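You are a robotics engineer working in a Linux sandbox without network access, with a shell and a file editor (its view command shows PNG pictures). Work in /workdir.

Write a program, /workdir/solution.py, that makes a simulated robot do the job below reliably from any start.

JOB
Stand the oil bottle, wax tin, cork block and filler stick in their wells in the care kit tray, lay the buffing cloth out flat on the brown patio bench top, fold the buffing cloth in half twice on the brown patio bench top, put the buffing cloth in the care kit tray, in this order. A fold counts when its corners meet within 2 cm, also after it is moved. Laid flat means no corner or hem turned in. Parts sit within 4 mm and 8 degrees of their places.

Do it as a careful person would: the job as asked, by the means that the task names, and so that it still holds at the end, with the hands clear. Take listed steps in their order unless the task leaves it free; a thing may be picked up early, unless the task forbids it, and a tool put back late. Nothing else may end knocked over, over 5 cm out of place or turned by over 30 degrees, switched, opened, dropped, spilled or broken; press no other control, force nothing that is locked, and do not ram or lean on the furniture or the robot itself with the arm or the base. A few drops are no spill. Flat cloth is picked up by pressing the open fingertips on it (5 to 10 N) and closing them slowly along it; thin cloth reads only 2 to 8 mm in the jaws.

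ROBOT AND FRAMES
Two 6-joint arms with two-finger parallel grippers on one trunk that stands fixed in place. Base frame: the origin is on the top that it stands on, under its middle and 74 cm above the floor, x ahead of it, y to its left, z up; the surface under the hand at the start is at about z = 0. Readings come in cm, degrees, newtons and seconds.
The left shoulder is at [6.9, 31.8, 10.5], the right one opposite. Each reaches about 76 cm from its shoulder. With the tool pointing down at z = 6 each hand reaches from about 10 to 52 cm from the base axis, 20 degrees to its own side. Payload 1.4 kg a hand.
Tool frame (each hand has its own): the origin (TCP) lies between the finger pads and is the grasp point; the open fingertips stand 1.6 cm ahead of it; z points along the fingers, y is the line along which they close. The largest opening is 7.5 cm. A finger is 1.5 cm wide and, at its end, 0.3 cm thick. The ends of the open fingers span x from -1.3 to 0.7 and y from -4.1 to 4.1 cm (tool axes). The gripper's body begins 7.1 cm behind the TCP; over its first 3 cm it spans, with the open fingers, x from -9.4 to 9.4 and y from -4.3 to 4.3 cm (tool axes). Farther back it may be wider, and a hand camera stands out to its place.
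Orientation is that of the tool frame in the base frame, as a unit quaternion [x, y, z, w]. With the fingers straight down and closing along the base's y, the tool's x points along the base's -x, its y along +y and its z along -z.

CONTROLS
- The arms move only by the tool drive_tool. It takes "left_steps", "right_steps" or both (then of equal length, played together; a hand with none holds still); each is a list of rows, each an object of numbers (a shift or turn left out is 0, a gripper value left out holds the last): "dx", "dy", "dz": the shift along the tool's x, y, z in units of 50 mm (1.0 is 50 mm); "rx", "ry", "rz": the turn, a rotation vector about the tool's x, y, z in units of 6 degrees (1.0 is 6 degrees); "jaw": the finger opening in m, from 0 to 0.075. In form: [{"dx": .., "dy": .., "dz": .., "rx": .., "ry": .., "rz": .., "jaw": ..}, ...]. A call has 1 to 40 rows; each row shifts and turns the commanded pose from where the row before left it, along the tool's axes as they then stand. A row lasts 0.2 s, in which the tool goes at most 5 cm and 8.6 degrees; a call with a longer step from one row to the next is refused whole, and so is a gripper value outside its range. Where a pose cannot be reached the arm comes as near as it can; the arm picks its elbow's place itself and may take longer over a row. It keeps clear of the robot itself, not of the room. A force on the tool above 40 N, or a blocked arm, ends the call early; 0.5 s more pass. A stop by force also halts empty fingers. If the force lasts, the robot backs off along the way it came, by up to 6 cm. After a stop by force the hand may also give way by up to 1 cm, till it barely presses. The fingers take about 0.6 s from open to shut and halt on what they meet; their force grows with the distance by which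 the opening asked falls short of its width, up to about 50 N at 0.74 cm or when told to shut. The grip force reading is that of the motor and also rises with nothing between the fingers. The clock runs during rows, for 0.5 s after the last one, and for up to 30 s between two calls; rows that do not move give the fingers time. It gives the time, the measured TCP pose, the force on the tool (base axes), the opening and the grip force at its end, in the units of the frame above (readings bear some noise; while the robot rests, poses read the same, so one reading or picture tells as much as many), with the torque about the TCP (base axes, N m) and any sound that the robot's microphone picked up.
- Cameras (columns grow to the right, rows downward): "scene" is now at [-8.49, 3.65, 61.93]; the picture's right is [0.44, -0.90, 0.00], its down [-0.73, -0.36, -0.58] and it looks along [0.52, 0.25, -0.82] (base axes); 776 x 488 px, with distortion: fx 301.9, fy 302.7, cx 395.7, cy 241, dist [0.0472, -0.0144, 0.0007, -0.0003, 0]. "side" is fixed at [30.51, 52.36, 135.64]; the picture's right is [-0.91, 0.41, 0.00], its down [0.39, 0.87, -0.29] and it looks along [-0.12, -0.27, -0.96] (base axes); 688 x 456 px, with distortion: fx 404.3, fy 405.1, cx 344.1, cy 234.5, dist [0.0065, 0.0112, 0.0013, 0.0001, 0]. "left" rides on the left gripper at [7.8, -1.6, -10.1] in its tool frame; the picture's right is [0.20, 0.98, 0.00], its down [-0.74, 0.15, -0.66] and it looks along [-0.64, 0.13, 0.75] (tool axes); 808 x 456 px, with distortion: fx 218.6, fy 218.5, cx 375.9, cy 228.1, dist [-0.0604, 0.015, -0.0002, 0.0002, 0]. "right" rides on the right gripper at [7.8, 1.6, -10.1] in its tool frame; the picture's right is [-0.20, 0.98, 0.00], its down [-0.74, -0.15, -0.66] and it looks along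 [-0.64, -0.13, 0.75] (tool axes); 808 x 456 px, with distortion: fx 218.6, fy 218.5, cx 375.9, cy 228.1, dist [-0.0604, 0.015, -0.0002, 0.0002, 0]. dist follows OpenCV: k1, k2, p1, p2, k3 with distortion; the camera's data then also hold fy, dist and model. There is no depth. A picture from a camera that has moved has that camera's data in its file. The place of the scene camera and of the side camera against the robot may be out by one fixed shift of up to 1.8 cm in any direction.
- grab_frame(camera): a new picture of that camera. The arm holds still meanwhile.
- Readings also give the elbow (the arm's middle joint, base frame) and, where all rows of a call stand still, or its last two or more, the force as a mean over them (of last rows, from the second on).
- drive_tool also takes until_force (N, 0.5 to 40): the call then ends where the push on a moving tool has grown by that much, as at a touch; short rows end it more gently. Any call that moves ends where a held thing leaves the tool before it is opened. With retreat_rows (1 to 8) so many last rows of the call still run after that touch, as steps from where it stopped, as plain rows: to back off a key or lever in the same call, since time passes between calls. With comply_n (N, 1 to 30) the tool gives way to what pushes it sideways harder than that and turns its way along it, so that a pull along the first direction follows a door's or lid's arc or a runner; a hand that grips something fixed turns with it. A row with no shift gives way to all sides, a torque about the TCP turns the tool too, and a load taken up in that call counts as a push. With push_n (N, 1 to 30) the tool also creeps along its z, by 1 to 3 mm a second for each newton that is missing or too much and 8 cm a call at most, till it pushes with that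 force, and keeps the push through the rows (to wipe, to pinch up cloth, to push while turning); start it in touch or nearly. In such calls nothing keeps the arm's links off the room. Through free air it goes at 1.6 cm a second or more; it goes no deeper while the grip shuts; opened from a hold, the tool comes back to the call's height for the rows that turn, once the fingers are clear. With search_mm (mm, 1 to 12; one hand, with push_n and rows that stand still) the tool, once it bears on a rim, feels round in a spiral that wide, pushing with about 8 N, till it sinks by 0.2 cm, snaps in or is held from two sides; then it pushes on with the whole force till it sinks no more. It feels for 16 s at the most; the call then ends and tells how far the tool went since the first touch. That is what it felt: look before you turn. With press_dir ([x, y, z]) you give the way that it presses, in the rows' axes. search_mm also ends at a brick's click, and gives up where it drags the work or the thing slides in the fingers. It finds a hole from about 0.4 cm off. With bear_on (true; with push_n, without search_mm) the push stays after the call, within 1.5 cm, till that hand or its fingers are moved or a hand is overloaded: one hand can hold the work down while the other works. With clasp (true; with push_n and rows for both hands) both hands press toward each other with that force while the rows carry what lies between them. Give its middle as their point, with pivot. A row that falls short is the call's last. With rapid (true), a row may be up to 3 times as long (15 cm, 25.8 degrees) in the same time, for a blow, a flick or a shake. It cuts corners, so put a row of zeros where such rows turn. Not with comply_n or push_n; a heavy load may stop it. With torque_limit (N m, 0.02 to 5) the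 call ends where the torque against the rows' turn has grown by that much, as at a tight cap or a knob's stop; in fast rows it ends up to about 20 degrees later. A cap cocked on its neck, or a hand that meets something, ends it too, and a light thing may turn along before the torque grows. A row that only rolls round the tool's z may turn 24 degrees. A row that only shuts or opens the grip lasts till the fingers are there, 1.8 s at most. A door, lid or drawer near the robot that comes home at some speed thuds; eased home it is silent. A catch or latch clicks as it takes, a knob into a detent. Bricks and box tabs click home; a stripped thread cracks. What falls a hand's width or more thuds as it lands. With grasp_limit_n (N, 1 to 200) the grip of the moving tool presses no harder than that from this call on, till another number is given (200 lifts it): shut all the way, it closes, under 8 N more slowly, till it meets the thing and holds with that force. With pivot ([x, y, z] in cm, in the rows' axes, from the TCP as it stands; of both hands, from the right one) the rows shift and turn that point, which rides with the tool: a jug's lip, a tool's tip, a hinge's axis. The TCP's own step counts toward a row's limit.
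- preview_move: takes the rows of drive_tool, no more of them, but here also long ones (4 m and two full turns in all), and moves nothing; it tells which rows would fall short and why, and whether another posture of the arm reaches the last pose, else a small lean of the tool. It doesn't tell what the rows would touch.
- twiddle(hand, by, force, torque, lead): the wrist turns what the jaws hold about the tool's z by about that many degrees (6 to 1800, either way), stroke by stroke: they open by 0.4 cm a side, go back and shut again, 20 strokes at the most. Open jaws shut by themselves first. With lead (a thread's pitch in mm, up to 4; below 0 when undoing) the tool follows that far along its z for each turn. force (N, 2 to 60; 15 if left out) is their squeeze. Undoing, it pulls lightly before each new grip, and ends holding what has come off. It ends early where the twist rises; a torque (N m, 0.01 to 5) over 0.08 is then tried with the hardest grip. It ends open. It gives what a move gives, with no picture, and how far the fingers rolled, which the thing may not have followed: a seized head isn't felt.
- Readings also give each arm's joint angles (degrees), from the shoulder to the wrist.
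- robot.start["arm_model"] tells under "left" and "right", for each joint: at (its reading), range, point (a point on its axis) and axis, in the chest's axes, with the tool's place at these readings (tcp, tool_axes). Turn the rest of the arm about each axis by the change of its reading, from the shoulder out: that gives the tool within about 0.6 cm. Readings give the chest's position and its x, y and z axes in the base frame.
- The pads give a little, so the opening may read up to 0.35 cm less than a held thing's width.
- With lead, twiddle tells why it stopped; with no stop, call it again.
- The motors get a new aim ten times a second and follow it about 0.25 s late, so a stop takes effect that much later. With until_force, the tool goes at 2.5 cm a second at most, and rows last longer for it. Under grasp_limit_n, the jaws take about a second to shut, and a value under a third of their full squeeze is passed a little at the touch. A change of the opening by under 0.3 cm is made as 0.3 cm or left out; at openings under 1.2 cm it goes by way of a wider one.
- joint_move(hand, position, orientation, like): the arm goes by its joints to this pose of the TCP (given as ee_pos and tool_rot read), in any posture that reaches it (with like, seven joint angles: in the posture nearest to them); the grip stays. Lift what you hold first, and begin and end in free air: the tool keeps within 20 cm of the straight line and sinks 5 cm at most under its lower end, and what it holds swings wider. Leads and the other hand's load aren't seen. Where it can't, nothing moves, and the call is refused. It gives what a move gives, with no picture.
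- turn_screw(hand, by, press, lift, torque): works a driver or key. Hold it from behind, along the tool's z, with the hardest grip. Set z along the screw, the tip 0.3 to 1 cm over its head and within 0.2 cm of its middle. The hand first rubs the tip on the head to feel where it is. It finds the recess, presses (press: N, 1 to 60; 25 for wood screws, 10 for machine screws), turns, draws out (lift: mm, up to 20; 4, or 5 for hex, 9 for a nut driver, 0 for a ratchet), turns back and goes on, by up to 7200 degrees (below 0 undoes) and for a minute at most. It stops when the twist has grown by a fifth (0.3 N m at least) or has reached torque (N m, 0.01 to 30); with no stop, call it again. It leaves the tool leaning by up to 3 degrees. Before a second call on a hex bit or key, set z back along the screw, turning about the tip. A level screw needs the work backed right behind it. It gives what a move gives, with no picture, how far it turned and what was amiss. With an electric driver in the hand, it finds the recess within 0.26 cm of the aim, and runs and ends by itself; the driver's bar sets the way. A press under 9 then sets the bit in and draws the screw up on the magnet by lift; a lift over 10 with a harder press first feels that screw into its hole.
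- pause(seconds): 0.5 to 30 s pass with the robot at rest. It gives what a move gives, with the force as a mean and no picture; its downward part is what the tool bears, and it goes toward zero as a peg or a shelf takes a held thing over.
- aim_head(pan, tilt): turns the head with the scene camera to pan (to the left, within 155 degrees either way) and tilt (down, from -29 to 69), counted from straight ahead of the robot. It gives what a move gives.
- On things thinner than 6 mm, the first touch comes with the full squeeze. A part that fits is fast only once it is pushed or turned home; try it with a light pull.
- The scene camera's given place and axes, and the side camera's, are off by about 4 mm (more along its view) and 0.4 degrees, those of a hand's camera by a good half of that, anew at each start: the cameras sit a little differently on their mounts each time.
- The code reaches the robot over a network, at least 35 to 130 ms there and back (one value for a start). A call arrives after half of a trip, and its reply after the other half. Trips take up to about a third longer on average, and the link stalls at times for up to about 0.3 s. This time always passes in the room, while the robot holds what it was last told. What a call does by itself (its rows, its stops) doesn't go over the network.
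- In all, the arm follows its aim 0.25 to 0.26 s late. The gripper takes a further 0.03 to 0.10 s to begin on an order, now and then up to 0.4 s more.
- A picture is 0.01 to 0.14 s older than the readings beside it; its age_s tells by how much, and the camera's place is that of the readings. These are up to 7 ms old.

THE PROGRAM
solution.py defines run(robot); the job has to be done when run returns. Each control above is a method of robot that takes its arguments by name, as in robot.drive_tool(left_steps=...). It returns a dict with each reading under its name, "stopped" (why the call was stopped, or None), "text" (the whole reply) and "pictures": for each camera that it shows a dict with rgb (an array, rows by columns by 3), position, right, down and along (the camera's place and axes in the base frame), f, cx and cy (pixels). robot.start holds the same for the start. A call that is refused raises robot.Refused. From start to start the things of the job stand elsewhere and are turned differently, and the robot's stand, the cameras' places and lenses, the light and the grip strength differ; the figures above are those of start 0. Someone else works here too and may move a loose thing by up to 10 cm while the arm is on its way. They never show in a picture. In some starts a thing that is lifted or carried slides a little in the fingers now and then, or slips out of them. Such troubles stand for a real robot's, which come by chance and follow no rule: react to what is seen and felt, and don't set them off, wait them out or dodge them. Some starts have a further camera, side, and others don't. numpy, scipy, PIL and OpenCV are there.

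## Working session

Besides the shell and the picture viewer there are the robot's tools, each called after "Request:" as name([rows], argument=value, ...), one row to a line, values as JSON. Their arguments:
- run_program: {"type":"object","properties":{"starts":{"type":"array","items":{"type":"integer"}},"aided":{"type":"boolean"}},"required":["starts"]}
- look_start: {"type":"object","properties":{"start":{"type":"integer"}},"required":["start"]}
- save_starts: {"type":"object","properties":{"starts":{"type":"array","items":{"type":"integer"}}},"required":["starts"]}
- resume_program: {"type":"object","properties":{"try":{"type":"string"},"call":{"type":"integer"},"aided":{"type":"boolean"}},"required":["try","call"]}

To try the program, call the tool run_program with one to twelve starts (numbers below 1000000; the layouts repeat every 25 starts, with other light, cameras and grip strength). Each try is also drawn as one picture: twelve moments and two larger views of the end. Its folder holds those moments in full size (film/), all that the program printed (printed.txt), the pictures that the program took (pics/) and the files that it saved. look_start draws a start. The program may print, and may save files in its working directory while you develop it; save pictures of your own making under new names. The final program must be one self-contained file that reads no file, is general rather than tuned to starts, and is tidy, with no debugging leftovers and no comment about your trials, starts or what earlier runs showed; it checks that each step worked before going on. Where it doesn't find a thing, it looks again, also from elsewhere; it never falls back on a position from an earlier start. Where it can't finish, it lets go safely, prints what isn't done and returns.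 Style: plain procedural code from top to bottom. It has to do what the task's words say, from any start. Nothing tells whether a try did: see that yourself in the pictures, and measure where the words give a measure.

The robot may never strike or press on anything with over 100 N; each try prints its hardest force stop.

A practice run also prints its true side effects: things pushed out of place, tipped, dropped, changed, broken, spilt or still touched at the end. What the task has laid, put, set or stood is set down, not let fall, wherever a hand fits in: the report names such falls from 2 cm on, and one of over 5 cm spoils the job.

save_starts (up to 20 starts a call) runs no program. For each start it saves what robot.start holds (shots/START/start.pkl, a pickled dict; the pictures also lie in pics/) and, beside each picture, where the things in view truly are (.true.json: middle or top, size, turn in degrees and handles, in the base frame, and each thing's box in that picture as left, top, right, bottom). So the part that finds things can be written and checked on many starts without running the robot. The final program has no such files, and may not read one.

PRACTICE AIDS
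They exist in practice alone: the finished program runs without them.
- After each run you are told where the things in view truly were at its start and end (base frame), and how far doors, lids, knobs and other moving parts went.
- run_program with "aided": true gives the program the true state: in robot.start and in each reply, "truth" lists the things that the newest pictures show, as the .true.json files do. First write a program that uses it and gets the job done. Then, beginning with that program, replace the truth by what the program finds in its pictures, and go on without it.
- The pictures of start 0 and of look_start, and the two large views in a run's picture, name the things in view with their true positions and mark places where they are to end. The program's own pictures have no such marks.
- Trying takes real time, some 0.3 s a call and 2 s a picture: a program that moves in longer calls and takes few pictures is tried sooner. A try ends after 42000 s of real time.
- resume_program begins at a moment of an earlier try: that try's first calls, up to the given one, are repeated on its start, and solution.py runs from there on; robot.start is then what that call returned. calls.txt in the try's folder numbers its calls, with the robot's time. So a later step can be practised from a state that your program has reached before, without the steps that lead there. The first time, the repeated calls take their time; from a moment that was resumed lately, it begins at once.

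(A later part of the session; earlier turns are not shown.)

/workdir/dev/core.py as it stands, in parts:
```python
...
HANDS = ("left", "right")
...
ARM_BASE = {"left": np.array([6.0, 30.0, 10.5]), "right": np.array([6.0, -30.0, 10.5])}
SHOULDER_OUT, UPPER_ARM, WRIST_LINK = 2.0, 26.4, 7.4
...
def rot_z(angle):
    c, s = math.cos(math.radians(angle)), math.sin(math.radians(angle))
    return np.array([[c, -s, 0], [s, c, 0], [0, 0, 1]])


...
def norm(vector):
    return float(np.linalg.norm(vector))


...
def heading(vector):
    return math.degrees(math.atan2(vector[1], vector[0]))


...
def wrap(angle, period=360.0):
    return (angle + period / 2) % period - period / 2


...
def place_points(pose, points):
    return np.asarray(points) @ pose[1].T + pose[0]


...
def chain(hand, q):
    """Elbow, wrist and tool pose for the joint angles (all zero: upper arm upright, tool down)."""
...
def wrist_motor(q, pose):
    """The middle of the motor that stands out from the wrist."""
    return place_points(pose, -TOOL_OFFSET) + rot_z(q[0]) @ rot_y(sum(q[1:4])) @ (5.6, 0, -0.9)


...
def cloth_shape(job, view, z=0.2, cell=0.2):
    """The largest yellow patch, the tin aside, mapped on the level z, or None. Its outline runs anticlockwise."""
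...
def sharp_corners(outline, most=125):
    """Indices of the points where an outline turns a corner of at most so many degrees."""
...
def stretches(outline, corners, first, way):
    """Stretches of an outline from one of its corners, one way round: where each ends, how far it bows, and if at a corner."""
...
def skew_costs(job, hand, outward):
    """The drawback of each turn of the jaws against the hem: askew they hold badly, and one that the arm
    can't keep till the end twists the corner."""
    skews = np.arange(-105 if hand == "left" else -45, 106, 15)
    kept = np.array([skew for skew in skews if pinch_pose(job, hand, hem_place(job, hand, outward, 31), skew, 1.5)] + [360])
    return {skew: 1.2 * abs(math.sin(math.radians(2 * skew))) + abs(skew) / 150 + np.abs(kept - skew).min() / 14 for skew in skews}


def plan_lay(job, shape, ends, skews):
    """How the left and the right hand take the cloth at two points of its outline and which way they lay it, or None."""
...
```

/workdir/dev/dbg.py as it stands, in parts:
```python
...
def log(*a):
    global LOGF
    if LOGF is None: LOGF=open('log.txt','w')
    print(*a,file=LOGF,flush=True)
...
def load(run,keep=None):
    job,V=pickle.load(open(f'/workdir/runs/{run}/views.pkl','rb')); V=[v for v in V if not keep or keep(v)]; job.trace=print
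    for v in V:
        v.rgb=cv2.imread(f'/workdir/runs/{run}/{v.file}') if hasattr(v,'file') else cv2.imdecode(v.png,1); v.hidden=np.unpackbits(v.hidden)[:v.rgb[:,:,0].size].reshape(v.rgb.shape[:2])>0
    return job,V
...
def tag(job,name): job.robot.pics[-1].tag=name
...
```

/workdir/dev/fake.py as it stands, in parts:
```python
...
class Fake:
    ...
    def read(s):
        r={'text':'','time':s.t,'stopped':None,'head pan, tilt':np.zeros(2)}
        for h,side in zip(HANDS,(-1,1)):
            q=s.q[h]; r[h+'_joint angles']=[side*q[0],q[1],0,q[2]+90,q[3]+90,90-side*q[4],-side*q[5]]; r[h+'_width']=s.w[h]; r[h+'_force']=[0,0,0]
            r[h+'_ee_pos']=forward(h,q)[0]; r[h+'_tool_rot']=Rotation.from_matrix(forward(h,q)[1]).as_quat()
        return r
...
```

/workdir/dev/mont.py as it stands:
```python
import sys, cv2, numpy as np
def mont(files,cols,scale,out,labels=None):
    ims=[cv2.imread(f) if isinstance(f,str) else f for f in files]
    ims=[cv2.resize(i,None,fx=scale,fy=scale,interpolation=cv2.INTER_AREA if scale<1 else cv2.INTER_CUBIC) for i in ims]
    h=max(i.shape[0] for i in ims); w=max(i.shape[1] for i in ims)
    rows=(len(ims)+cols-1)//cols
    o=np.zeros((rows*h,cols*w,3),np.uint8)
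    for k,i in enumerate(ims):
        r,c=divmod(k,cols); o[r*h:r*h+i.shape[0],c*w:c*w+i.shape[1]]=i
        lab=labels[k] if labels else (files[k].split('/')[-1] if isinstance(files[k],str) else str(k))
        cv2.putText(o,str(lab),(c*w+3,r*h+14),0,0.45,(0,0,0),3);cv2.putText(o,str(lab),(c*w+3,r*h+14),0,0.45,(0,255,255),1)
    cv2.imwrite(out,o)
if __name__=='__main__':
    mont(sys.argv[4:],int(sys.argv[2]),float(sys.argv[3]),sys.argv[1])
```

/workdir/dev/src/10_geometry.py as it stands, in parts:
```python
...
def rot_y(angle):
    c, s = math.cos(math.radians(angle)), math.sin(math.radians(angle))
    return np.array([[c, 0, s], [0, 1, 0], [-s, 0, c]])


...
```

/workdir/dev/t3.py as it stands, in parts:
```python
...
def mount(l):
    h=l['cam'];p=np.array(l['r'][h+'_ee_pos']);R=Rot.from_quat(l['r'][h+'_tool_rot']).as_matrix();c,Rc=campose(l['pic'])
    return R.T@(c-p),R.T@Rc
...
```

View /workdir/dev/m2.png

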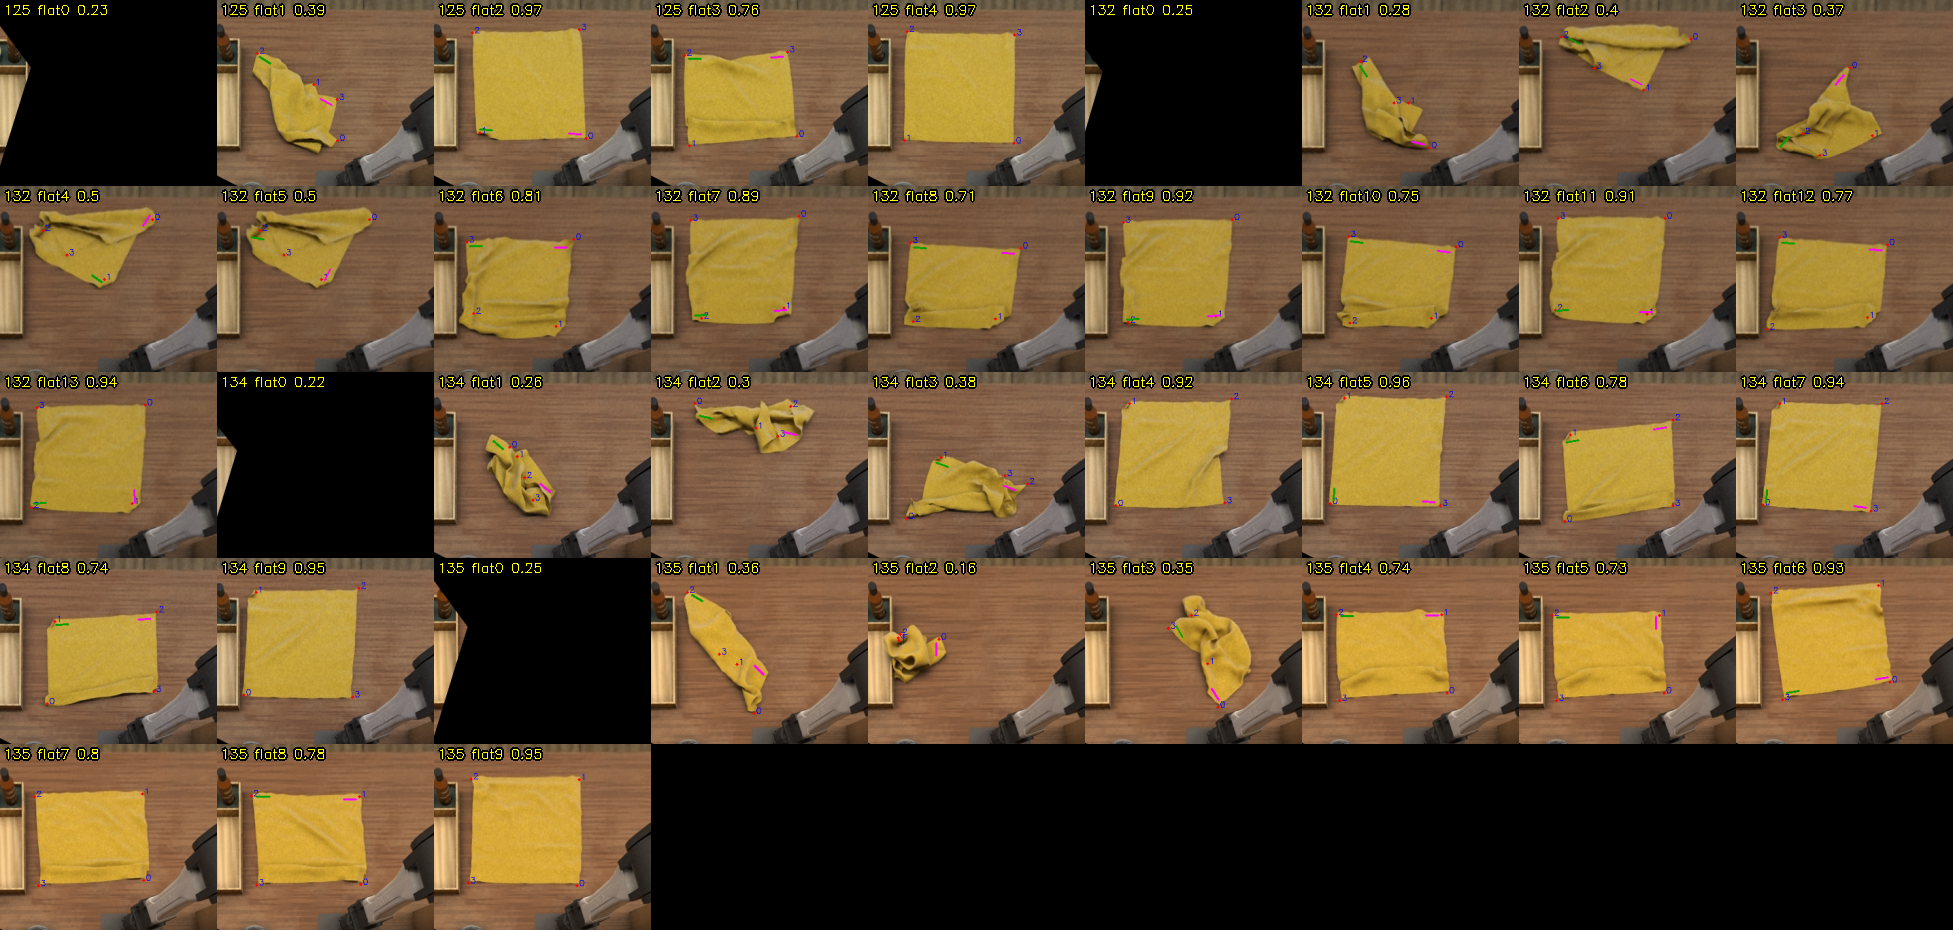

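View /workdir/dev/m1.png

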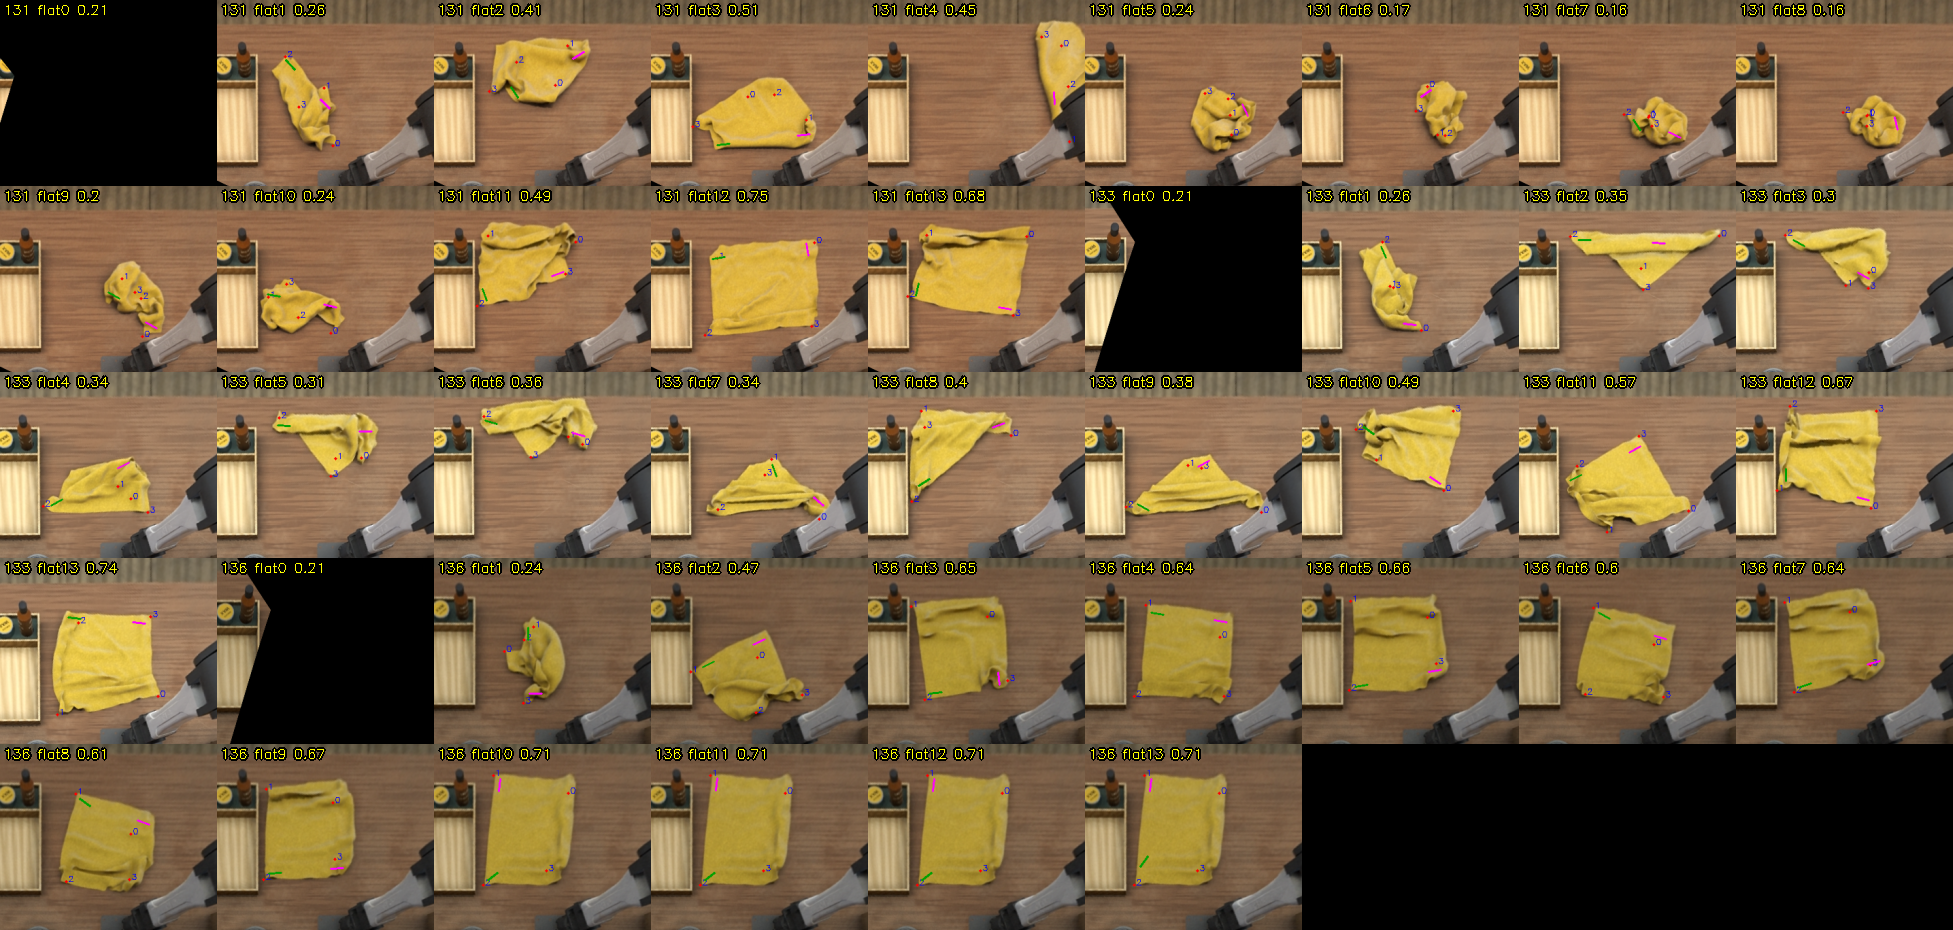

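```bash
cd /workdir/dev; for s in 131 133 136; do echo == $s; grep -e '^@.* flat' -e '^lay' -e TROUB -e '^apart' -e SHORT -e STOPPED ../runs/115_start$s/log.txt | cut -c1-330 | sed 's/ out of reach, approached as far as the arm can//'; done; grep -h -e SHORT -e STOPPED ../runs/115_start{125,126,127,128,129,130,132,134,135}/log.txt | sed 's/ out of reach, approached as far as the arm can//' | cut -c1-330; cat src/20_hand.py
```

```text
== 131
TROUBLE the cork block isn't where it was
@0 flat call 184 t 299 open 0.21 cover 0.20
@1 flat call 201 t 352 open 0.26 cover 0.24
lay [[47.0, -11.0], [30.0, -26.0]] -48 True
apart 29.1 [(0, 0), (0, 0)]
@2 flat call 228 t 409 open 0.41 cover 0.35
lay [[32.0, -14.0], [48.0, -38.0]] 33 False
STOPPED drive_tool stopped in row 7 (right hand): the held thing left the tool; the commanded pose is now the measured one
apart 31.0 [(-90, -90), (0, 0)]
@3 flat call 255 t 471 open 0.51 cover 0.51
lay [[17.0, -9.0], [20.0, -40.0]] 7 False
STOPPED drive_tool stopped in row 6 (left hand): the held thing left the tool; the commanded pose is now the measured one
SHORT ["right hand: row 1 (row 1: the arm would meet the robot's body; short by 0.9 cm and 2.0 degrees)"] [[17.0, -12.0, 2.0], [21.0, -37.0, 2.0]] [[70.0, 37.0, 0.0, 78.0, 61.0, 90.0, 78.0], [-18.0, -9.0, 0.0, 138.0, 52.0, 90.0, -21.0]]
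SHORT ["right hand: row 1 (row 1: the arm would meet the robot's body; short by 0.6 cm and 2.0 degrees)"] [[17.0, -12.0, 2.0], [21.0, -37.0, 2.0]] [[70.0, 37.0, 0.0, 78.0, 61.0, 90.0, 78.0], [-18.0, -9.0, 0.0, 138.0, 52.0, 90.0, -21.0]]
SHORT ["right hand: row 1 (row 1: the arm would meet the robot's body; short by 0.7 cm and 2.0 degrees)"] [[17.0, -12.0, 2.0], [21.0, -37.0, 2.0]] [[70.0, 37.0, 0.0, 78.0, 61.0, 90.0, 78.0], [-18.0, -9.0, 0.0, 138.0, 52.0, 90.0, -21.0]]
SHORT ["right hand: row 1 (row 1: the arm would meet the robot's body; short by 0.5 cm and 2.0 degrees)"] [[17.0, -12.0, 2.0], [21.0, -37.0, 2.0]] [[70.0, 38.0, 0.0, 79.0, 61.0, 90.0, 77.0], [-18.0, -9.0, 0.0, 138.0, 52.0, 90.0, -21.0]]
SHORT ["right hand: row 1 (row 1: the arm would meet the robot's body; short by 0.5 cm and 2.0 degrees)"] [[17.0, -12.0, 2.0], [21.0, -37.0, 2.0]] [[70.0, 39.0, 0.0, 78.0, 62.0, 90.0, 78.0], [-18.0, -9.0, 0.0, 138.0, 52.0, 90.0, -21.0]]
SHORT ["right hand: row 1 (row 1: the arm would meet the robot's body; short by 0.6 cm and 2.0 degrees)"] [[17.0, -12.0, 2.0], [21.0, -37.0, 2.0]] [[70.0, 38.0, 0.0, 79.0, 60.0, 90.0, 78.0], [-18.0, -9.0, 0.0, 138.0, 52.0, 90.0, -21.0]]
SHORT ["right hand: row 1 (row 1: the arm would meet the robot's body; short by 0.5 cm and 2.0 degrees)"] [[17.0, -12.0, 2.0], [21.0, -37.0, 2.0]] [[70.0, 38.0, 0.0, 79.0, 60.0, 90.0, 78.0], [-18.0, -9.0, 0.0, 138.0, 52.0, 90.0, -21.0]]
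SHORT ["right hand: row 1 (row 1: the arm would meet the robot's body; short by 0.5 cm and 2.0 degrees)"] [[17.0, -12.0, 2.0], [21.0, -37.0, 2.0]] [[70.0, 39.0, 0.0, 77.0, 62.0, 91.0, 78.0], [-18.0, -9.0, 0.0, 138.0, 52.0, 90.0, -21.0]]
apart 43.0 [(0, 0), (0, 0)]
STOPPED drive_tool stopped in row 3 (left hand): the force on the tool passed its limit at 46 N (the readings are from after the stop); the commanded pose is now the measured one
TROUBLE stopped in row 3 (left hand): the force on the tool passed its limit at 46 N (the readings are from after the stop); the commanded pose is now the measured one
@4 flat call 294 t 537 open 0.45 cover 0.22
STOPPED drive_tool stopped in row 7 (right hand): the held thing left the tool; the commanded pose is now the measured one
@5 flat call 312 t 586 open 0.24 cover 0.24
@6 flat call 328 t 624 open 0.17 cover 0.17
@7 flat call 344 t 672 open 0.16 cover 0.15
lay [[28.0, -23.0], [19.0, -41.0]] -24 False
SHORT ["right hand: row 3 (row 3: the arm would meet the robot's body; short by 0.4 cm and 0.0 degrees)"] [[23.0, -28.0, 4.0], [20.0, -37.0, 3.0]] [[75.0, 58.0, 0.0, 44.0, 42.0, 101.0, 19.0], [-26.0, -10.0, 0.0, 136.0, 55.0, 90.0, 2.0]]
TROUBLE right hand: row 3 (row 3: the arm would meet the robot's body; short by 0.4 cm and 0.0 degrees)
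@8 flat call 357 t 700 open 0.16 cover 0.16
@9 flat call 373 t 741 open 0.2 cover 0.20
lay [[27.0, -23.0], [18.0, -40.0]] -29 False
STOPPED drive_tool stopped in row 6 (left hand): the held thing left the tool; the commanded pose is now the measured one
STOPPED drive_tool stopped in row 1 (left hand): the held thing left the tool; the commanded pose is now the measured one
apart 17.0 [(0, 0), (0, 0)]
@10 flat call 398 t 795 open 0.24 cover 0.22
lay [[31.0, -3.0], [27.0, -27.0]] -11 True
apart 19.9 [(0, 0), (0, 0)]
@11 flat call 419 t 844 open 0.49 cover 0.50
lay [[27.0, -3.0], [36.0, -31.0]] 19 False
apart 30.2 [(-90, -90), (0, 0)]
@12 flat call 443 t 894 open 0.75 cover 0.77 sides [29.1 33.7 26.8 34.2] gaps [2.5 0.5 1.3 0.4]
lay [[42.0, -7.0], [48.0, -40.0]] 10 True
apart 30.0 [(0, 0), (90, 90)]
@13 flat call 464 t 945 open 0.68 cover 0.70
lay [[30.0, -1.0], [24.0, -35.0]] -10 False
apart 30.6 [(-90, -90), (0, 0)]
== 133
@0 flat call 184 t 290 open 0.21 cover 0.17
@1 flat call 201 t 342 open 0.26 cover 0.23
lay [[47.0, -14.0], [19.0, -26.0]] -67 True
apart 42.5 [(0, 0), (60, 60)]
@2 flat call 231 t 402 open 0.35 cover 0.27
lay [[49.0, -5.0], [48.0, -33.0]] -2 True
apart 24.0 [(0, 0), (0, 0)]
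@3 flat call 268 t 487 open 0.3 cover 0.26
lay [[46.0, -6.0], [33.0, -31.0]] -28 False
apart 24.6 [(0, 0), (0, 0)]
@4 flat call 288 t 534 open 0.34 cover 0.34
lay [[23.0, -3.0], [37.0, -30.0]] 27 True
apart 25.0 [(0, 0), (0, 0)]
@5 flat call 317 t 600 open 0.31 cover 0.28
lay [[47.0, -6.0], [46.0, -39.0]] -3 True
apart 27.7 [(0, 0), (0, 0)]
@6 flat call 338 t 649 open 0.36 cover 0.33
lay [[51.0, -4.0], [40.0, -37.0]] -18 False
apart 33.5 [(0, 0), (0, 0)]
@7 flat call 360 t 698 open 0.34 cover 0.32
lay [[36.0, -28.0], [22.0, -45.0]] -39 True
STOPPED drive_tool stopped in row 7 (left hand): the held thing left the tool; the commanded pose is now the measured one
apart 22.8 [(-30, -30), (0, 0)]
@8 flat call 386 t 755 open 0.4 cover 0.36
lay [[28.0, -7.0], [45.0, -33.0]] 34 False
apart 34.8 [(0, 0), (-15, -15)]
@9 flat call 417 t 822 open 0.38 cover 0.36
lay [[21.0, -1.0], [38.0, -29.0]] 31 True
STOPPED drive_tool stopped in row 7 (left hand): the held thing left the tool; the commanded pose is now the measured one
apart 28.8 [(-60, -28), (0, 0)]
@10 flat call 451 t 893 open 0.49 cover 0.47
lay [[47.0, -6.0], [28.0, -33.0]] -36 False
apart 31.9 [(0, 0), (0, 0)]
@11 flat call 473 t 939 open 0.57 cover 0.55
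lay [[30.0, -3.0], [42.0, -27.0]] 28 True
apart 22.6 [(0, 0), (0, 0)]
@12 flat call 494 t 988 open 0.67 cover 0.64
lay [[30.0, -1.0], [22.0, -32.0]] -14 False
apart 28.0 [(-75, -75), (0, 0)]
@13 flat call 515 t 1037 open 0.74 cover 0.73
lay [[47.0, -10.0], [45.0, -35.0]] -6 True
apart 29.4 [(0, 0), (0, 0)]
== 136
@0 flat call 199 t 329 open 0.21 cover 0.14
@1 flat call 232 t 408 open 0.24 cover 0.23
lay [[44.0, -17.0], [19.0, -17.0]] -90 False
STOPPED drive_tool stopped in row 7 (left hand): the held thing left the tool; the commanded pose is now the measured one
apart 26.4 [(0, 0), (90, 90)]
@2 flat call 258 t 464 open 0.47 cover 0.46
lay [[32.0, -6.0], [41.0, -25.0]] 26 True
apart 18.3 [(0, 0), (0, 0)]
@3 flat call 278 t 507 open 0.65 cover 0.65
lay [[20.0, -8.0], [24.0, -32.0]] 9 False
STOPPED drive_tool stopped in row 6 (right hand): the held thing left the tool; the commanded pose is now the measured one
apart 24.2 [(0, 0), (90, 90)]
@4 flat call 303 t 562 open 0.64 cover 0.65
lay [[49.0, -9.0], [46.0, -33.0]] -7 True
STOPPED drive_tool stopped in row 6 (right hand): the held thing left the tool; the commanded pose is now the measured one
apart 21.2 [(0, 0), (0, 0)]
@5 flat call 326 t 617 open 0.66 cover 0.67
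lay [[23.0, -4.0], [27.0, -32.0]] 9 False
apart 23.9 [(0, 0), (0, 0)]
@6 flat call 346 t 665 open 0.6 cover 0.58
lay [[49.0, -13.0], [42.0, -38.0]] -15 True
apart 19.9 [(-15, -7), (0, 0)]
@7 flat call 366 t 712 open 0.64 cover 0.64
lay [[22.0, -8.0], [31.0, -34.0]] 17 False
STOPPED drive_tool stopped in row 6 (right hand): the held thing left the tool; the commanded pose is now the measured one
apart 22.7 [(0, 0), (0, 0)]
@8 flat call 389 t 763 open 0.61 cover 0.60
lay [[49.0, -13.0], [40.0, -37.0]] -21 True
apart 19.6 [(-15, -7), (0, 0)]
@9 flat call 409 t 812 open 0.67 cover 0.67
lay [[22.0, -4.0], [24.0, -29.0]] 4 False
STOPPED drive_tool stopped in row 6 (right hand): the held thing left the tool; the commanded pose is now the measured one
apart 20.0 [(0, 0), (0, 0)]
@10 flat call 432 t 865 open 0.71 cover 0.70
lay [[20.0, -5.0], [55.0, -8.0]] 84 True
SHORT ['left hand: row 24 (row 24: the arm would meet the other arm; short by 0.8 cm and 0.0 degrees)'] [[25.0, -5.0, 10.0], [52.0, -12.0, 11.0]] [[60.0, 29.0, 0.0, 72.0, 80.0, 100.0, 97.0], [19.0, 52.0, 0.0, 30.0, 84.0, 72.0, -53.0]]
TROUBLE left hand: row 24 (row 24: the arm would meet the other arm; short by 0.8 cm and 0.0 degrees)
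@11 flat call 435 t 876 open 0.71 cover 0.70
lay [[20.0, -5.0], [55.0, -8.0]] 84 True
SHORT ['right hand: row 25 (row 25: the arm would meet the other arm; short by 1.2 cm and 2.0 degrees)'] [[22.0, -6.0, 8.0], [52.0, -11.0, 9.0]] [[64.0, 30.0, 0.0, 75.0, 78.0, 100.0, 101.0], [19.0, 52.0, 0.0, 37.0, 80.0, 68.0, -56.0]]
TROUBLE right hand: row 25 (row 25: the arm would meet the other arm; short by 1.2 cm and 2.0 degrees)
@12 flat call 438 t 889 open 0.71 cover 0.70
lay [[20.0, -5.0], [55.0, -8.0]] 84 True
SHORT ['right hand: row 25 (row 25: the arm would meet the other arm; short by 2.5 cm and 4.0 degrees)'] [[22.0, -6.0, 8.0], [52.0, -12.0, 10.0]] [[64.0, 30.0, 0.0, 75.0, 78.0, 100.0, 101.0], [19.0, 51.0, 0.0, 37.0, 80.0, 72.0, -54.0]]
TROUBLE right hand: row 25 (row 25: the arm would meet the other arm; short by 2.5 cm and 4.0 degrees)
@13 flat call 441 t 902 open 0.71 cover 0.70
lay [[27.0, -5.0], [55.0, -8.0]] 83 True
apart 43.9 [(-30, -6), (0, 0)]
STOPPED drive_tool stopped in row 7 (left hand): the held thing left the tool; the commanded pose is now the measured one
STOPPED drive_tool stopped in row 6 (left hand): the held thing left the tool; the commanded pose is now the measured one
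STOPPED drive_tool stopped in row 2 (left hand): the held thing left the tool; the commanded pose is now the measured one
STOPPED drive_tool stopped in row 3 (left hand): the held thing left the tool; the commanded pose is now the measured one
STOPPED drive_tool stopped in row 8 (left hand): the held thing left the tool; the commanded pose is now the measured one
STOPPED drive_tool stopped in row 7 (left hand): the held thing left the tool; the commanded pose is now the measured one
STOPPED drive_tool stopped in row 7 (left hand): the held thing left the tool; the commanded pose is now the measured one
STOPPED drive_tool stopped in row 3 (right hand): the held thing left the tool; the commanded pose is now the measured one
STOPPED drive_tool stopped in row 4 (right hand): the held thing left the tool; the commanded pose is now the measured one
STOPPED drive_tool stopped in row 8 (left hand): the held thing left the tool; the commanded pose is now the measured one
STOPPED drive_tool stopped in row 5 (left hand): the held thing left the tool; the commanded pose is now the measured one
STOPPED drive_tool stopped in row 2 (left hand): the held thing left the tool; the commanded pose is now the measured one
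STOPPED drive_tool stopped in row 5 (left hand): the held thing left the tool; the commanded pose is now the measured one
STOPPED drive_tool stopped in row 4 (right hand): the held thing left the tool; the commanded pose is now the measured one
STOPPED drive_tool stopped in row 2 (right hand): the held thing left the tool; the commanded pose is now the measured one
STOPPED drive_tool stopped in row 2 (right hand): the held thing left the tool; the commanded pose is now the measured one
STOPPED drive_tool stopped in row 7 (left hand): the held thing left the tool; the commanded pose is now the measured one
STOPPED drive_tool stopped in row 3 (left hand): the held thing left the tool; the commanded pose is now the measured one
STOPPED drive_tool stopped in row 3 (left hand): the held thing left the tool; the commanded pose is now the measured one
STOPPED drive_tool stopped in row 7 (right hand): the held thing left the tool; the commanded pose is now the measured one
STOPPED drive_tool stopped in row 6 (right hand): the held thing left the tool; the commanded pose is now the measured one
STOPPED drive_tool stopped in row 7 (right hand): the held thing left the tool; the commanded pose is now the measured one
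STOPPED drive_tool stopped in row 2 (left hand): the held thing left the tool; the commanded pose is now the measured one
STOPPED drive_tool stopped in row 7 (right hand): the held thing left the tool; the commanded pose is now the measured one
SHORT ['left hand: row 35 (row 35: the arm would meet the other arm; short by 2.1 cm and 1.0 degrees)', 'right hand out of reach, approached as far as the arm can: row 35 (row 35: the arm would meet the other arm; short by 1.1 cm and 1.0 degrees)'] [[35.0, -19.0, 11.0], [54.0, -36.0, 10.0]] [[62.0, 56.0, 0.0, 28.0, 64.0, 104.0, 
STOPPED drive_tool stopped in row 7 (left hand): the held thing left the tool; the commanded pose is now the measured one
STOPPED drive_tool stopped in row 7 (right hand): the held thing left the tool; the commanded pose is now the measured one
STOPPED drive_tool stopped in row 7 (left hand): the held thing left the tool; the commanded pose is now the measured one
STOPPED drive_tool stopped in row 4 (left hand): the held thing left the tool; the commanded pose is now the measured one
STOPPED drive_tool stopped in row 6 (left hand): the held thing left the tool; the commanded pose is now the measured one
STOPPED drive_tool stopped in row 2 (right hand): the held thing left the tool; the commanded pose is now the measured one
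SHORT ["left hand: row 1 (row 1: the arm can't take that pose from this posture; short by 0.0 cm and 6.0 degrees)"] [[45.0, -4.0, 3.0], [46.0, -30.0, 2.0]] [[40.0, 51.0, 0.0, 53.0, 57.0, 97.0, 36.0], [-2.0, 40.0, 0.0, 74.0, 64.0, 88.0, 2.0]]
STOPPED drive_tool stopped in row 5 (right hand): the held thing left the tool; the commanded pose is now the measured one
STOPPED drive_tool stopped in row 2 (left hand): the held thing left the tool; the commanded pose is now the measured one
# --------------------------------------------------------------------------- the hand's shape


def box_corners(xs, ys, zs):
    return np.array([(x, y, z) for x in xs for y in ys for z in zs], float)


def finger_corners(side, opening):
    """The corners of a finger in the tool's frame: four at its tip, then four at its root."""
    inner = side * opening / 2
    return np.r_[box_corners((-1.2, 0.6), (inner, inner + side * 0.35), (1.6,)),
                 box_corners((-6.2, 1.8), (inner, inner + side * 2.1), (-6.6,))]


def hide_hand(view, mount, opening):
    """Mark the pixels that show the camera's own gripper."""
    body = box_corners((-9.4, 1.2), (-6.0, 6.0), (-7.1, -9.0))
    mask = np.zeros(view.hidden.shape, np.uint8)
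    for corners in (finger_corners(1, opening), finger_corners(-1, opening), body):
        cv2.fillConvexPoly(mask, cv2.convexHull(project(view, corners, mount).astype(np.int32)), 1)
    view.hidden = cv2.dilate(mask, np.ones((17, 17))) > 0
    view.hidden[int(project(view, body, mount)[:, 1].min()) + 40:] = True


def hand_points(job, hand, opening):
    """Points all over the fingers, what they hold, the gripper's body and its camera, in the tool's frame."""
    points = [job.load[hand], box_corners(np.linspace(-9.4, 1.2, 7), np.linspace(-4.8, 4.8, 7), (-7.1, -10.0, -13.0)),
              box_corners((-8.0, -4.4, -0.8), (-3.5, 0.0, 3.5), (-16.0, -19.0)),
              job.mount[hand][0] + box_corners(*[(-1.7, 0.0, 1.7)] * 3)]
    for side in (-1, 1):
        tip, root = finger_corners(side, opening).reshape(2, 4, 3)
        for share in np.linspace(0, 1, 8):
            level = tip + (root - tip) * share
            points += [level, (level[:2] + level[2:]) / 2]
    return np.concatenate(points)


def distance_to(thing, points):
    """How far points are from a thing: a cylinder or a box, with its pose at the middle of its foot."""
    local = (points - thing.pose[0]) @ thing.pose[1]
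    if len(thing.size) == 1:
        beyond = np.stack([np.linalg.norm(local[..., :2], axis=-1) - thing.size[0],
                           np.abs(local[..., 2] - thing.height / 2) - thing.height / 2], -1)
    else:
        beyond = np.abs(local) - (*thing.size, thing.height)
    return np.linalg.norm(np.maximum(beyond, 0), axis=-1) + np.minimum(beyond.max(-1), 0)


def obstacles(job):
    """The camera's pole, the arms' feet, the tray's walls and the parts as far as they are known, these with a berth."""
    things = [SimpleNamespace(pose=(at_height(centre, 0), np.eye(3)), size=(radius,), height=height) for centre, radius, height in (
        ((0, 0), 2.5, 70.0), ((0, 0), 5.0, 14.0), (ARM_BASE["left"], 5.4, 17.0), (ARM_BASE["right"], 5.4, 17.0))]
    things += [SimpleNamespace(pose=compose(job.tray, (at_height(centre, 0), np.eye(3))), size=half, height=TRAY_HEIGHT)
               for centre, half in TRAY_WALLS if job.tray]
    return things + [SimpleNamespace(pose=job.places[part.name], size=np.add(part.size, 0.4), height=part.height + 0.5)
                     for part in PARTS if part.name in job.places]


def wrist_motor(q, pose):
    """The middle of the motor that stands out from the wrist."""
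    return place_points(pose, -TOOL_OFFSET) + rot_z(q[0]) @ rot_y(sum(q[1:4])) @ (5.6, 0, -0.9)


def clearance(job, hand, poses, opening):
    """The least distance between the hand and the things around, for each of these poses."""
    points = hand_points(job, hand, opening)
    may_touch = (points[:, 2] > -3) & (np.arange(len(points)) >= len(job.load[hand]))
    points = np.array([place_points(pose, points) for pose in poses])
    joints = [inverse(hand, pose) for pose in poses]
    motors = np.array([pose[0] + 30 * UP if q is None else wrist_motor(q, pose) for q, pose in zip(joints, poses)])
    return np.min([points[:, ~may_touch, 2].min(1)] + [np.minimum(distance_to(thing, points).min(1), distance_to(thing, motors) - 3.4)
                                                       for thing in obstacles(job)], axis=0)


def arm_gap(job, q):
    """The room between the two arms at these joint angles, each taken as a string of balls."""
    radii, clouds = np.r_[[5.0] * 7, [4.5] * 6, 3.7, 4.2, 4.2, 4.0, 3.7, 2.6, 2.2], []
    for hand in HANDS:
        elbow, wrist, pose = chain(hand, q[hand])
        gripper = [(-4.4, 0, -16.6), (-4.4, 0, -12.1), (-4.4, 0, -8.1), (-2, 0, -4.1), (0, 0, 0), job.mount[hand][0]]
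        clouds.append(np.r_[np.linspace(ARM_BASE[hand] + SHOULDER_OUT * rot_z(q[hand][0])[:, 0], elbow, 7),
                            np.linspace(elbow, wrist, 7)[1:], [wrist_motor(q[hand], pose)], place_points(pose, gripper)])
    return (np.linalg.norm(clouds[0][:, None] - clouds[1], axis=-1) - radii[:, None] - radii).min()
```

```bash
cd /workdir/dev; cat > t81.py <<'E'
from dbg import *
import re,glob
def q_of(j,side): return np.array([side*j[0],j[1],j[3]-90,j[4]-90,-side*(j[5]-90),-side*j[6]])
job=load('115_start136',lambda v:False)[0]
names=[f'up{k}' for k in range(7)]+[f'fo{k}' for k in range(1,7)]+['motor','w','g12','g8','g4','tcp','cam']
def detail(q):
    radii, clouds = np.r_[[5.0] * 7, [4.5] * 6, 3.7, 4.2, 4.2, 4.0, 3.7, 2.6, 2.2], []
    for hand in HANDS:
        elbow, wrist, pose = chain(hand, q[hand])
        gripper = [(-4.4, 0, -16.6), (-4.4, 0, -12.1), (-4.4, 0, -8.1), (-2, 0, -4.1), (0, 0, 0), job.mount[hand][0]]
        clouds.append(np.r_[np.linspace(ARM_BASE[hand] + SHOULDER_OUT * rot_z(q[hand][0])[:, 0], elbow, 7),np.linspace(elbow, wrist, 7)[1:], [wrist_motor(q[hand], pose)], place_points(pose, gripper)])
    D=np.linalg.norm(clouds[0][:, None] - clouds[1], axis=-1) - radii[:, None] - radii
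    return [(names[i//len(radii)],names[i%len(radii)],float(D.flat[i].round(1))) for i in np.argsort(D,axis=None)[:3]]
for f in sorted(glob.glob('/workdir/runs/*/log.txt')):
    for l in open(f):
        if l.startswith('SHORT') and 'other arm' in l:
            m=re.findall(r'\[\[.*?\]\]',l); J=eval(m[-1]); q={h:q_of(j,s) for h,j,s in zip(HANDS,J,(-1,1))}
            print(f[14:26],eval(m[-2]),detail(q))
E
python3 t81.py
```

```text
053_start108 [[25.0, -21.0, 6.0], [40.0, -28.0, 7.0]] [('motor', 'up4', 1.3), ('motor', 'up5', 2.0), ('motor', 'up3', 2.5)]
058_start108 [[25.0, -20.0, 7.0], [40.0, -27.0, 9.0]] [('motor', 'up4', 0.8), ('motor', 'up5', 1.5), ('motor', 'up3', 2.0)]
059_start108 [[21.0, -26.0, 13.0], [15.0, -58.0, 25.0]] [('motor', 'up5', -0.7), ('motor', 'up4', -0.4), ('motor', 'up6', 1.2)]
079_start108 [[24.0, -20.0, 18.0], [39.0, -26.0, 19.0]] [('motor', 'up6', 1.8), ('motor', 'up5', 2.1), ('motor', 'fo1', 2.4)]
083_start108 [[30.0, -20.0, 12.0], [44.0, -25.0, 7.0]] [('motor', 'up6', 1.9), ('motor', 'up5', 1.9), ('motor', 'fo1', 2.6)]
084_start108 [[29.0, -19.0, 8.0], [43.0, -25.0, 7.0]] [('motor', 'up5', 2.2), ('motor', 'up6', 2.8), ('motor', 'fo1', 3.1)]
115_start132 [[35.0, -19.0, 11.0], [54.0, -36.0, 10.0]] [('motor', 'fo1', 4.4), ('motor', 'up6', 4.5), ('motor', 'fo2', 5.2)]
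115_start136 [[25.0, -5.0, 10.0], [52.0, -12.0, 11.0]] [('motor', 'fo1', 4.2), ('motor', 'up6', 4.6), ('motor', 'fo2', 4.6)]
115_start136 [[22.0, -6.0, 8.0], [52.0, -11.0, 9.0]] [('motor', 'up6', 3.3), ('motor', 'fo1', 4.0), ('motor', 'up5', 4.2)]
115_start136 [[22.0, -6.0, 8.0], [52.0, -12.0, 10.0]] [('motor', 'up6', 3.4), ('motor', 'fo1', 4.1), ('motor', 'up5', 4.3)]
```

```bash
cd /workdir/dev; sed -n 95,162p src/10_geometry.py; python3 - <<'E'
import re
s=open('t81.py').read()
s=s.replace("np.linspace(elbow, wrist, 7)[1:]","np.linspace(elbow+rot_z(q[hand][0])@rot_y(q[hand][1]+q[hand][2])@(3,0,6), wrist, 6)")
exec(s)
E
```

```text
    return pose[0] + pose[1] @ FINGERTIP


def chain(hand, q):
    """Elbow, wrist and tool pose for the joint angles (all zero: upper arm upright, tool down)."""
    axes = rot_z(q[0])
    point = ARM_BASE[hand] + axes[:, 0] * SHOULDER_OUT
    axes = axes @ rot_y(q[1])
    elbow = point + axes[:, 2] * UPPER_ARM
    axes = axes @ rot_y(q[2])
    wrist = elbow + axes @ FOREARM
    axes = axes @ rot_y(q[3])
    point = wrist - axes[:, 2] * WRIST_LINK
    axes = axes @ rot_x(q[4]) @ rot_z(q[5]) @ DOWN
    return elbow, wrist, (point + axes @ TOOL_OFFSET, axes)


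def forward(hand, q):
    return chain(hand, q)[2]


def inverse(hand, pose):
    """Joint angles for a tool pose, or None beyond the arm's length."""
    point = pose[0] - pose[1] @ TOOL_OFFSET - ARM_BASE[hand]
    pan = heading(point)
    m = rot_z(-pan) @ pose[1] @ DOWN
    pitch = math.atan2(m[0, 2], m[2, 2])
    out = math.hypot(point[0], point[1]) - SHOULDER_OUT + WRIST_LINK * math.sin(pitch)
    up = point[2] + WRIST_LINK * math.cos(pitch)
    fore = math.hypot(FOREARM[0], FOREARM[2])
    cosine = (out ** 2 + up ** 2 - UPPER_ARM ** 2 - fore ** 2) / (2 * UPPER_ARM * fore)
    if abs(cosine) > 1:
        return None
    bend = math.acos(cosine)
    shoulder = math.atan2(out, up) - math.atan2(fore * math.sin(bend), UPPER_ARM + fore * cosine)
    elbow = bend - math.atan2(FOREARM[0], FOREARM[2])
    side, roll = -math.asin(max(-1.0, min(1.0, m[1, 2]))), math.atan2(m[1, 0], m[1, 1])
    return np.r_[pan, np.degrees([shoulder, elbow, pitch - shoulder - elbow, side, roll])]


def true_pose(job, hand, q, errors=None):
    """Where the tool really is at these joint readings, by the calibration."""
    errors = job.errors[hand] if errors is None else errors
    position, axes = forward(hand, q + errors[:6])
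    return position + errors[6:9], axes


def camera_pose(job, hand, q, errors=None):
    errors = job.errors[hand] if errors is None else errors
    return compose(true_pose(job, hand, q, errors), nudge(job.mount[hand], errors[9:15]))


def joint_low(height):
    """The joints' lower limits for a tool at this height; high up, the arm mustn't be quite stretched."""
    return JOINT_LOW + (0, 0, np.clip((height - 14) / 2.5, 0, 12), 0, 0, 0)


def joints_for(job, hand, pose, margin=2.5):
    """The joint readings at which the tool really has this pose, or None if it can't get there."""
    q = inverse(hand, (pose[0] - job.errors[hand][6:9], pose[1]))
    if q is None:
        return None
    q = q - job.errors[hand][:6]
    return q if np.all(q > joint_low(pose[0][2]) + margin) and np.all(q < JOINT_HIGH - margin) else None


# --------------------------------------------------------------------------- cameras

053_start108 [[25.0, -21.0, 6.0], [40.0, -28.0, 7.0]] [('motor', 'up4', 1.3), ('motor', 'up5', 2.0), ('motor', 'up3', 2.5)]
058_start108 [[25.0, -20.0, 7.0], [40.0, -27.0, 9.0]] [('motor', 'up4', 0.8), ('motor', 'up5', 1.5), ('motor', 'up3', 2.0)]
059_start108 [[21.0, -26.0, 13.0], [15.0, -58.0, 25.0]] [('motor', 'up5', -0.7), ('motor', 'up4', -0.4), ('motor', 'up6', 1.2)]
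079_start108 [[24.0, -20.0, 18.0], [39.0, -26.0, 19.0]] [('motor', 'up6', 1.8), ('motor', 'up5', 2.1), ('motor', 'up4', 4.0)]
083_start108 [[30.0, -20.0, 12.0], [44.0, -25.0, 7.0]] [('motor', 'up6', 1.9), ('motor', 'up5', 1.9), ('motor', 'up4', 3.6)]
084_start108 [[29.0, -19.0, 8.0], [43.0, -25.0, 7.0]] [('motor', 'up5', 2.2), ('motor', 'up6', 2.8), ('motor', 'up4', 3.2)]
115_start132 [[35.0, -19.0, 11.0], [54.0, -36.0, 10.0]] [('motor', 'up6', 4.5), ('motor', 'fo1', 5.1), ('motor', 'fo2', 5.6)]
115_start136 [[25.0, -5.0, 10.0], [52.0, -12.0, 11.0]] [('motor', 'up6', 4.6), ('cam', 'up4', 5.7), ('motor', 'fo2', 6.0)]
115_start136 [[22.0, -6.0, 8.0], [52.0, -11.0, 9.0]] [('motor', 'up6', 3.3), ('motor', 'up5', 4.2), ('cam', 'up3', 5.3)]
115_start136 [[22.0, -6.0, 8.0], [52.0, -12.0, 10.0]] [('motor', 'up6', 3.4), ('motor', 'up5', 4.3), ('cam', 'up3', 5.4)]
```

```bash
cd /workdir/dev; cat > t82.py <<'E'
from show import *
run=sys.argv[1]; job,V=load(run,lambda v:v.tag.startswith('flat')); job.failed_spots=[]
for k,tr in eval(sys.argv[2]):
    v=V[k]; shape=cloth_shape(job,v); trail=np.array(tr,float); C=np.array(v.truth['buffing cloth']['own_corners'])[:,:2]; print(v.tag,C.tolist())
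    edge,holds=shape.outline,[]; corners=sharp_corners(edge,135); print(' corners',edge[corners].round().tolist())
    skews = {key: skew_costs(job, *key) for key in itertools.product(HANDS, (True, False))}
    for first, way in itertools.product(corners, (1, -1)):
        lag = (edge[corners] @ trail).max() - edge[first] @ trail
        for end, bow, at_corner in stretches(edge, corners, first, way):
            length = norm(end - edge[first])
            merit = min(length, CLOTH_SIDE) - 1.2 * max(0, lag - 2) - 2.5 * max(0, bow - 0.9 - 0.04 * length) + 5 * (at_corner and length > 31)
            holds += [(merit + 4 * (length < 31), (edge[first], end),bow,lag), (merit, (end, edge[first]),bow,lag)]
    for m,e,bow,lag in sorted(holds,key=lambda h:-h[0])[:14]:
        p=plan_lay(job,shape,e,skews); yaw=wrap(heading(e[0]-e[1])-90)
        if abs(yaw)<120: print(f'  {m:.1f} {np.round(e).tolist()} yaw {yaw:.0f} bow {bow:.1f} lag {lag:.1f}',p and round(p.cost,1))
E
python3 t82.py 115_start133 "[(2,(-1,0)),(5,(-1,0)),(7,(1,0)),(9,(1,0))]"; python3 show.py 115_start133 flat2,flat5,flat7,flat9 4 1.4
```

```text
flat2 0.35 [[49.0, -52.9], [38.2, -27.6], [48.6, -4.6], [31.0, -27.9]]
 corners [[40.0, -38.0], [50.0, -50.0], [49.0, -5.0], [41.0, -20.0], [33.0, -28.0]]
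  32.0 [[33.0, -28.0], [50.0, -50.0]] yaw 38 bow 1.7 lag 0.0 None
  32.0 [[33.0, -28.0], [50.0, -51.0]] yaw 37 bow 2.0 lag 0.0 None
  27.0 [[33.0, -28.0], [47.0, -48.0]] yaw 35 bow 2.5 lag 0.0 None
  23.1 [[33.0, -28.0], [45.0, -46.0]] yaw 35 bow 2.5 lag 0.0 None
  15.5 [[49.0, -5.0], [48.0, -33.0]] yaw -2 bow 1.7 lag 15.8 6.1
  15.1 [[49.0, -5.0], [48.0, -37.0]] yaw -1 bow 1.6 lag 15.8 6.3
flat5 0.31 [[37.2, -34.8], [36.9, -26.3], [50.4, -8.1], [30.8, -24.7]]
 corners [[36.0, -35.0], [46.0, -39.0], [51.0, -35.0], [49.0, -27.0], [49.0, -25.0], [47.0, -6.0], [33.0, -24.0]]
  18.2 [[47.0, -6.0], [33.0, -24.0]] yaw -40 bow 3.7 lag 0.0 8.3
  17.8 [[33.0, -24.0], [46.0, -39.0]] yaw 41 bow 4.3 lag 0.0 8.1
  17.7 [[47.0, -6.0], [46.0, -39.0]] yaw -3 bow 5.0 lag 13.2 7.4
  16.9 [[33.0, -24.0], [47.0, -39.0]] yaw 45 bow 5.0 lag 0.0 8.6
  16.7 [[46.0, -8.0], [33.0, -24.0]] yaw -41 bow 3.5 lag 0.0 7.0
  16.2 [[47.0, -6.0], [36.0, -35.0]] yaw -22 bow 7.1 lag 3.4 8.8
  15.8 [[47.0, -6.0], [46.0, -39.0]] yaw -3 bow 5.0 lag 14.8 7.4
  15.6 [[47.0, -6.0], [51.0, -35.0]] yaw 7 bow 2.9 lag 14.8 7.3
flat7 0.34 [[17.5, -42.6], [36.8, -27.2], [20.5, -9.8], [31.9, -25.0]]
 corners [[19.0, -40.0], [22.0, -45.0], [36.0, -28.0], [20.0, -7.0]]
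  26.2 [[36.0, -28.0], [22.0, -45.0]] yaw -39 bow 1.7 lag 0.0 8.7
  23.8 [[36.0, -28.0], [24.0, -45.0]] yaw -37 bow 2.2 lag 0.0 None
  22.6 [[20.0, -7.0], [36.0, -28.0]] yaw 38 bow 3.7 lag 0.0 6.3
  20.6 [[22.0, -8.0], [36.0, -28.0]] yaw 36 bow 3.5 lag 0.0 4.3
  19.3 [[20.0, -7.0], [19.0, -40.0]] yaw -1 bow 2.9 lag 16.6 7.0
  18.9 [[26.0, -10.0], [36.0, -28.0]] yaw 31 bow 2.7 lag 0.0 4.6
  18.6 [[20.0, -7.0], [19.0, -40.0]] yaw -1 bow 2.9 lag 17.2 7.0
flat9 0.38 [[19.7, -45.2], [34.5, -21.3], [19.7, -1.5], [34.1, -25.7]]
 corners [[22.0, -33.0], [23.0, -45.0], [38.0, -29.0], [21.0, -1.0]]
  34.2 [[21.0, -1.0], [38.0, -29.0]] yaw 31 bow 3.3 lag 0.0 12.4
  28.9 [[22.0, -1.0], [38.0, -29.0]] yaw 31 bow 3.3 lag 0.0 12.2
  25.7 [[38.0, -29.0], [23.0, -45.0]] yaw -42 bow 2.0 lag 0.0 None
  25.1 [[23.0, -4.0], [38.0, -29.0]] yaw 31 bow 3.3 lag 0.0 10.0
  23.5 [[38.0, -29.0], [24.0, -45.0]] yaw -40 bow 2.4 lag 0.0 None
  22.1 [[26.0, -7.0], [38.0, -29.0]] yaw 28 bow 2.9 lag 0.0 5.1
  19.8 [[21.0, -1.0], [22.0, -33.0]] yaw 2 bow 2.5 lag 15.6 10.1
```

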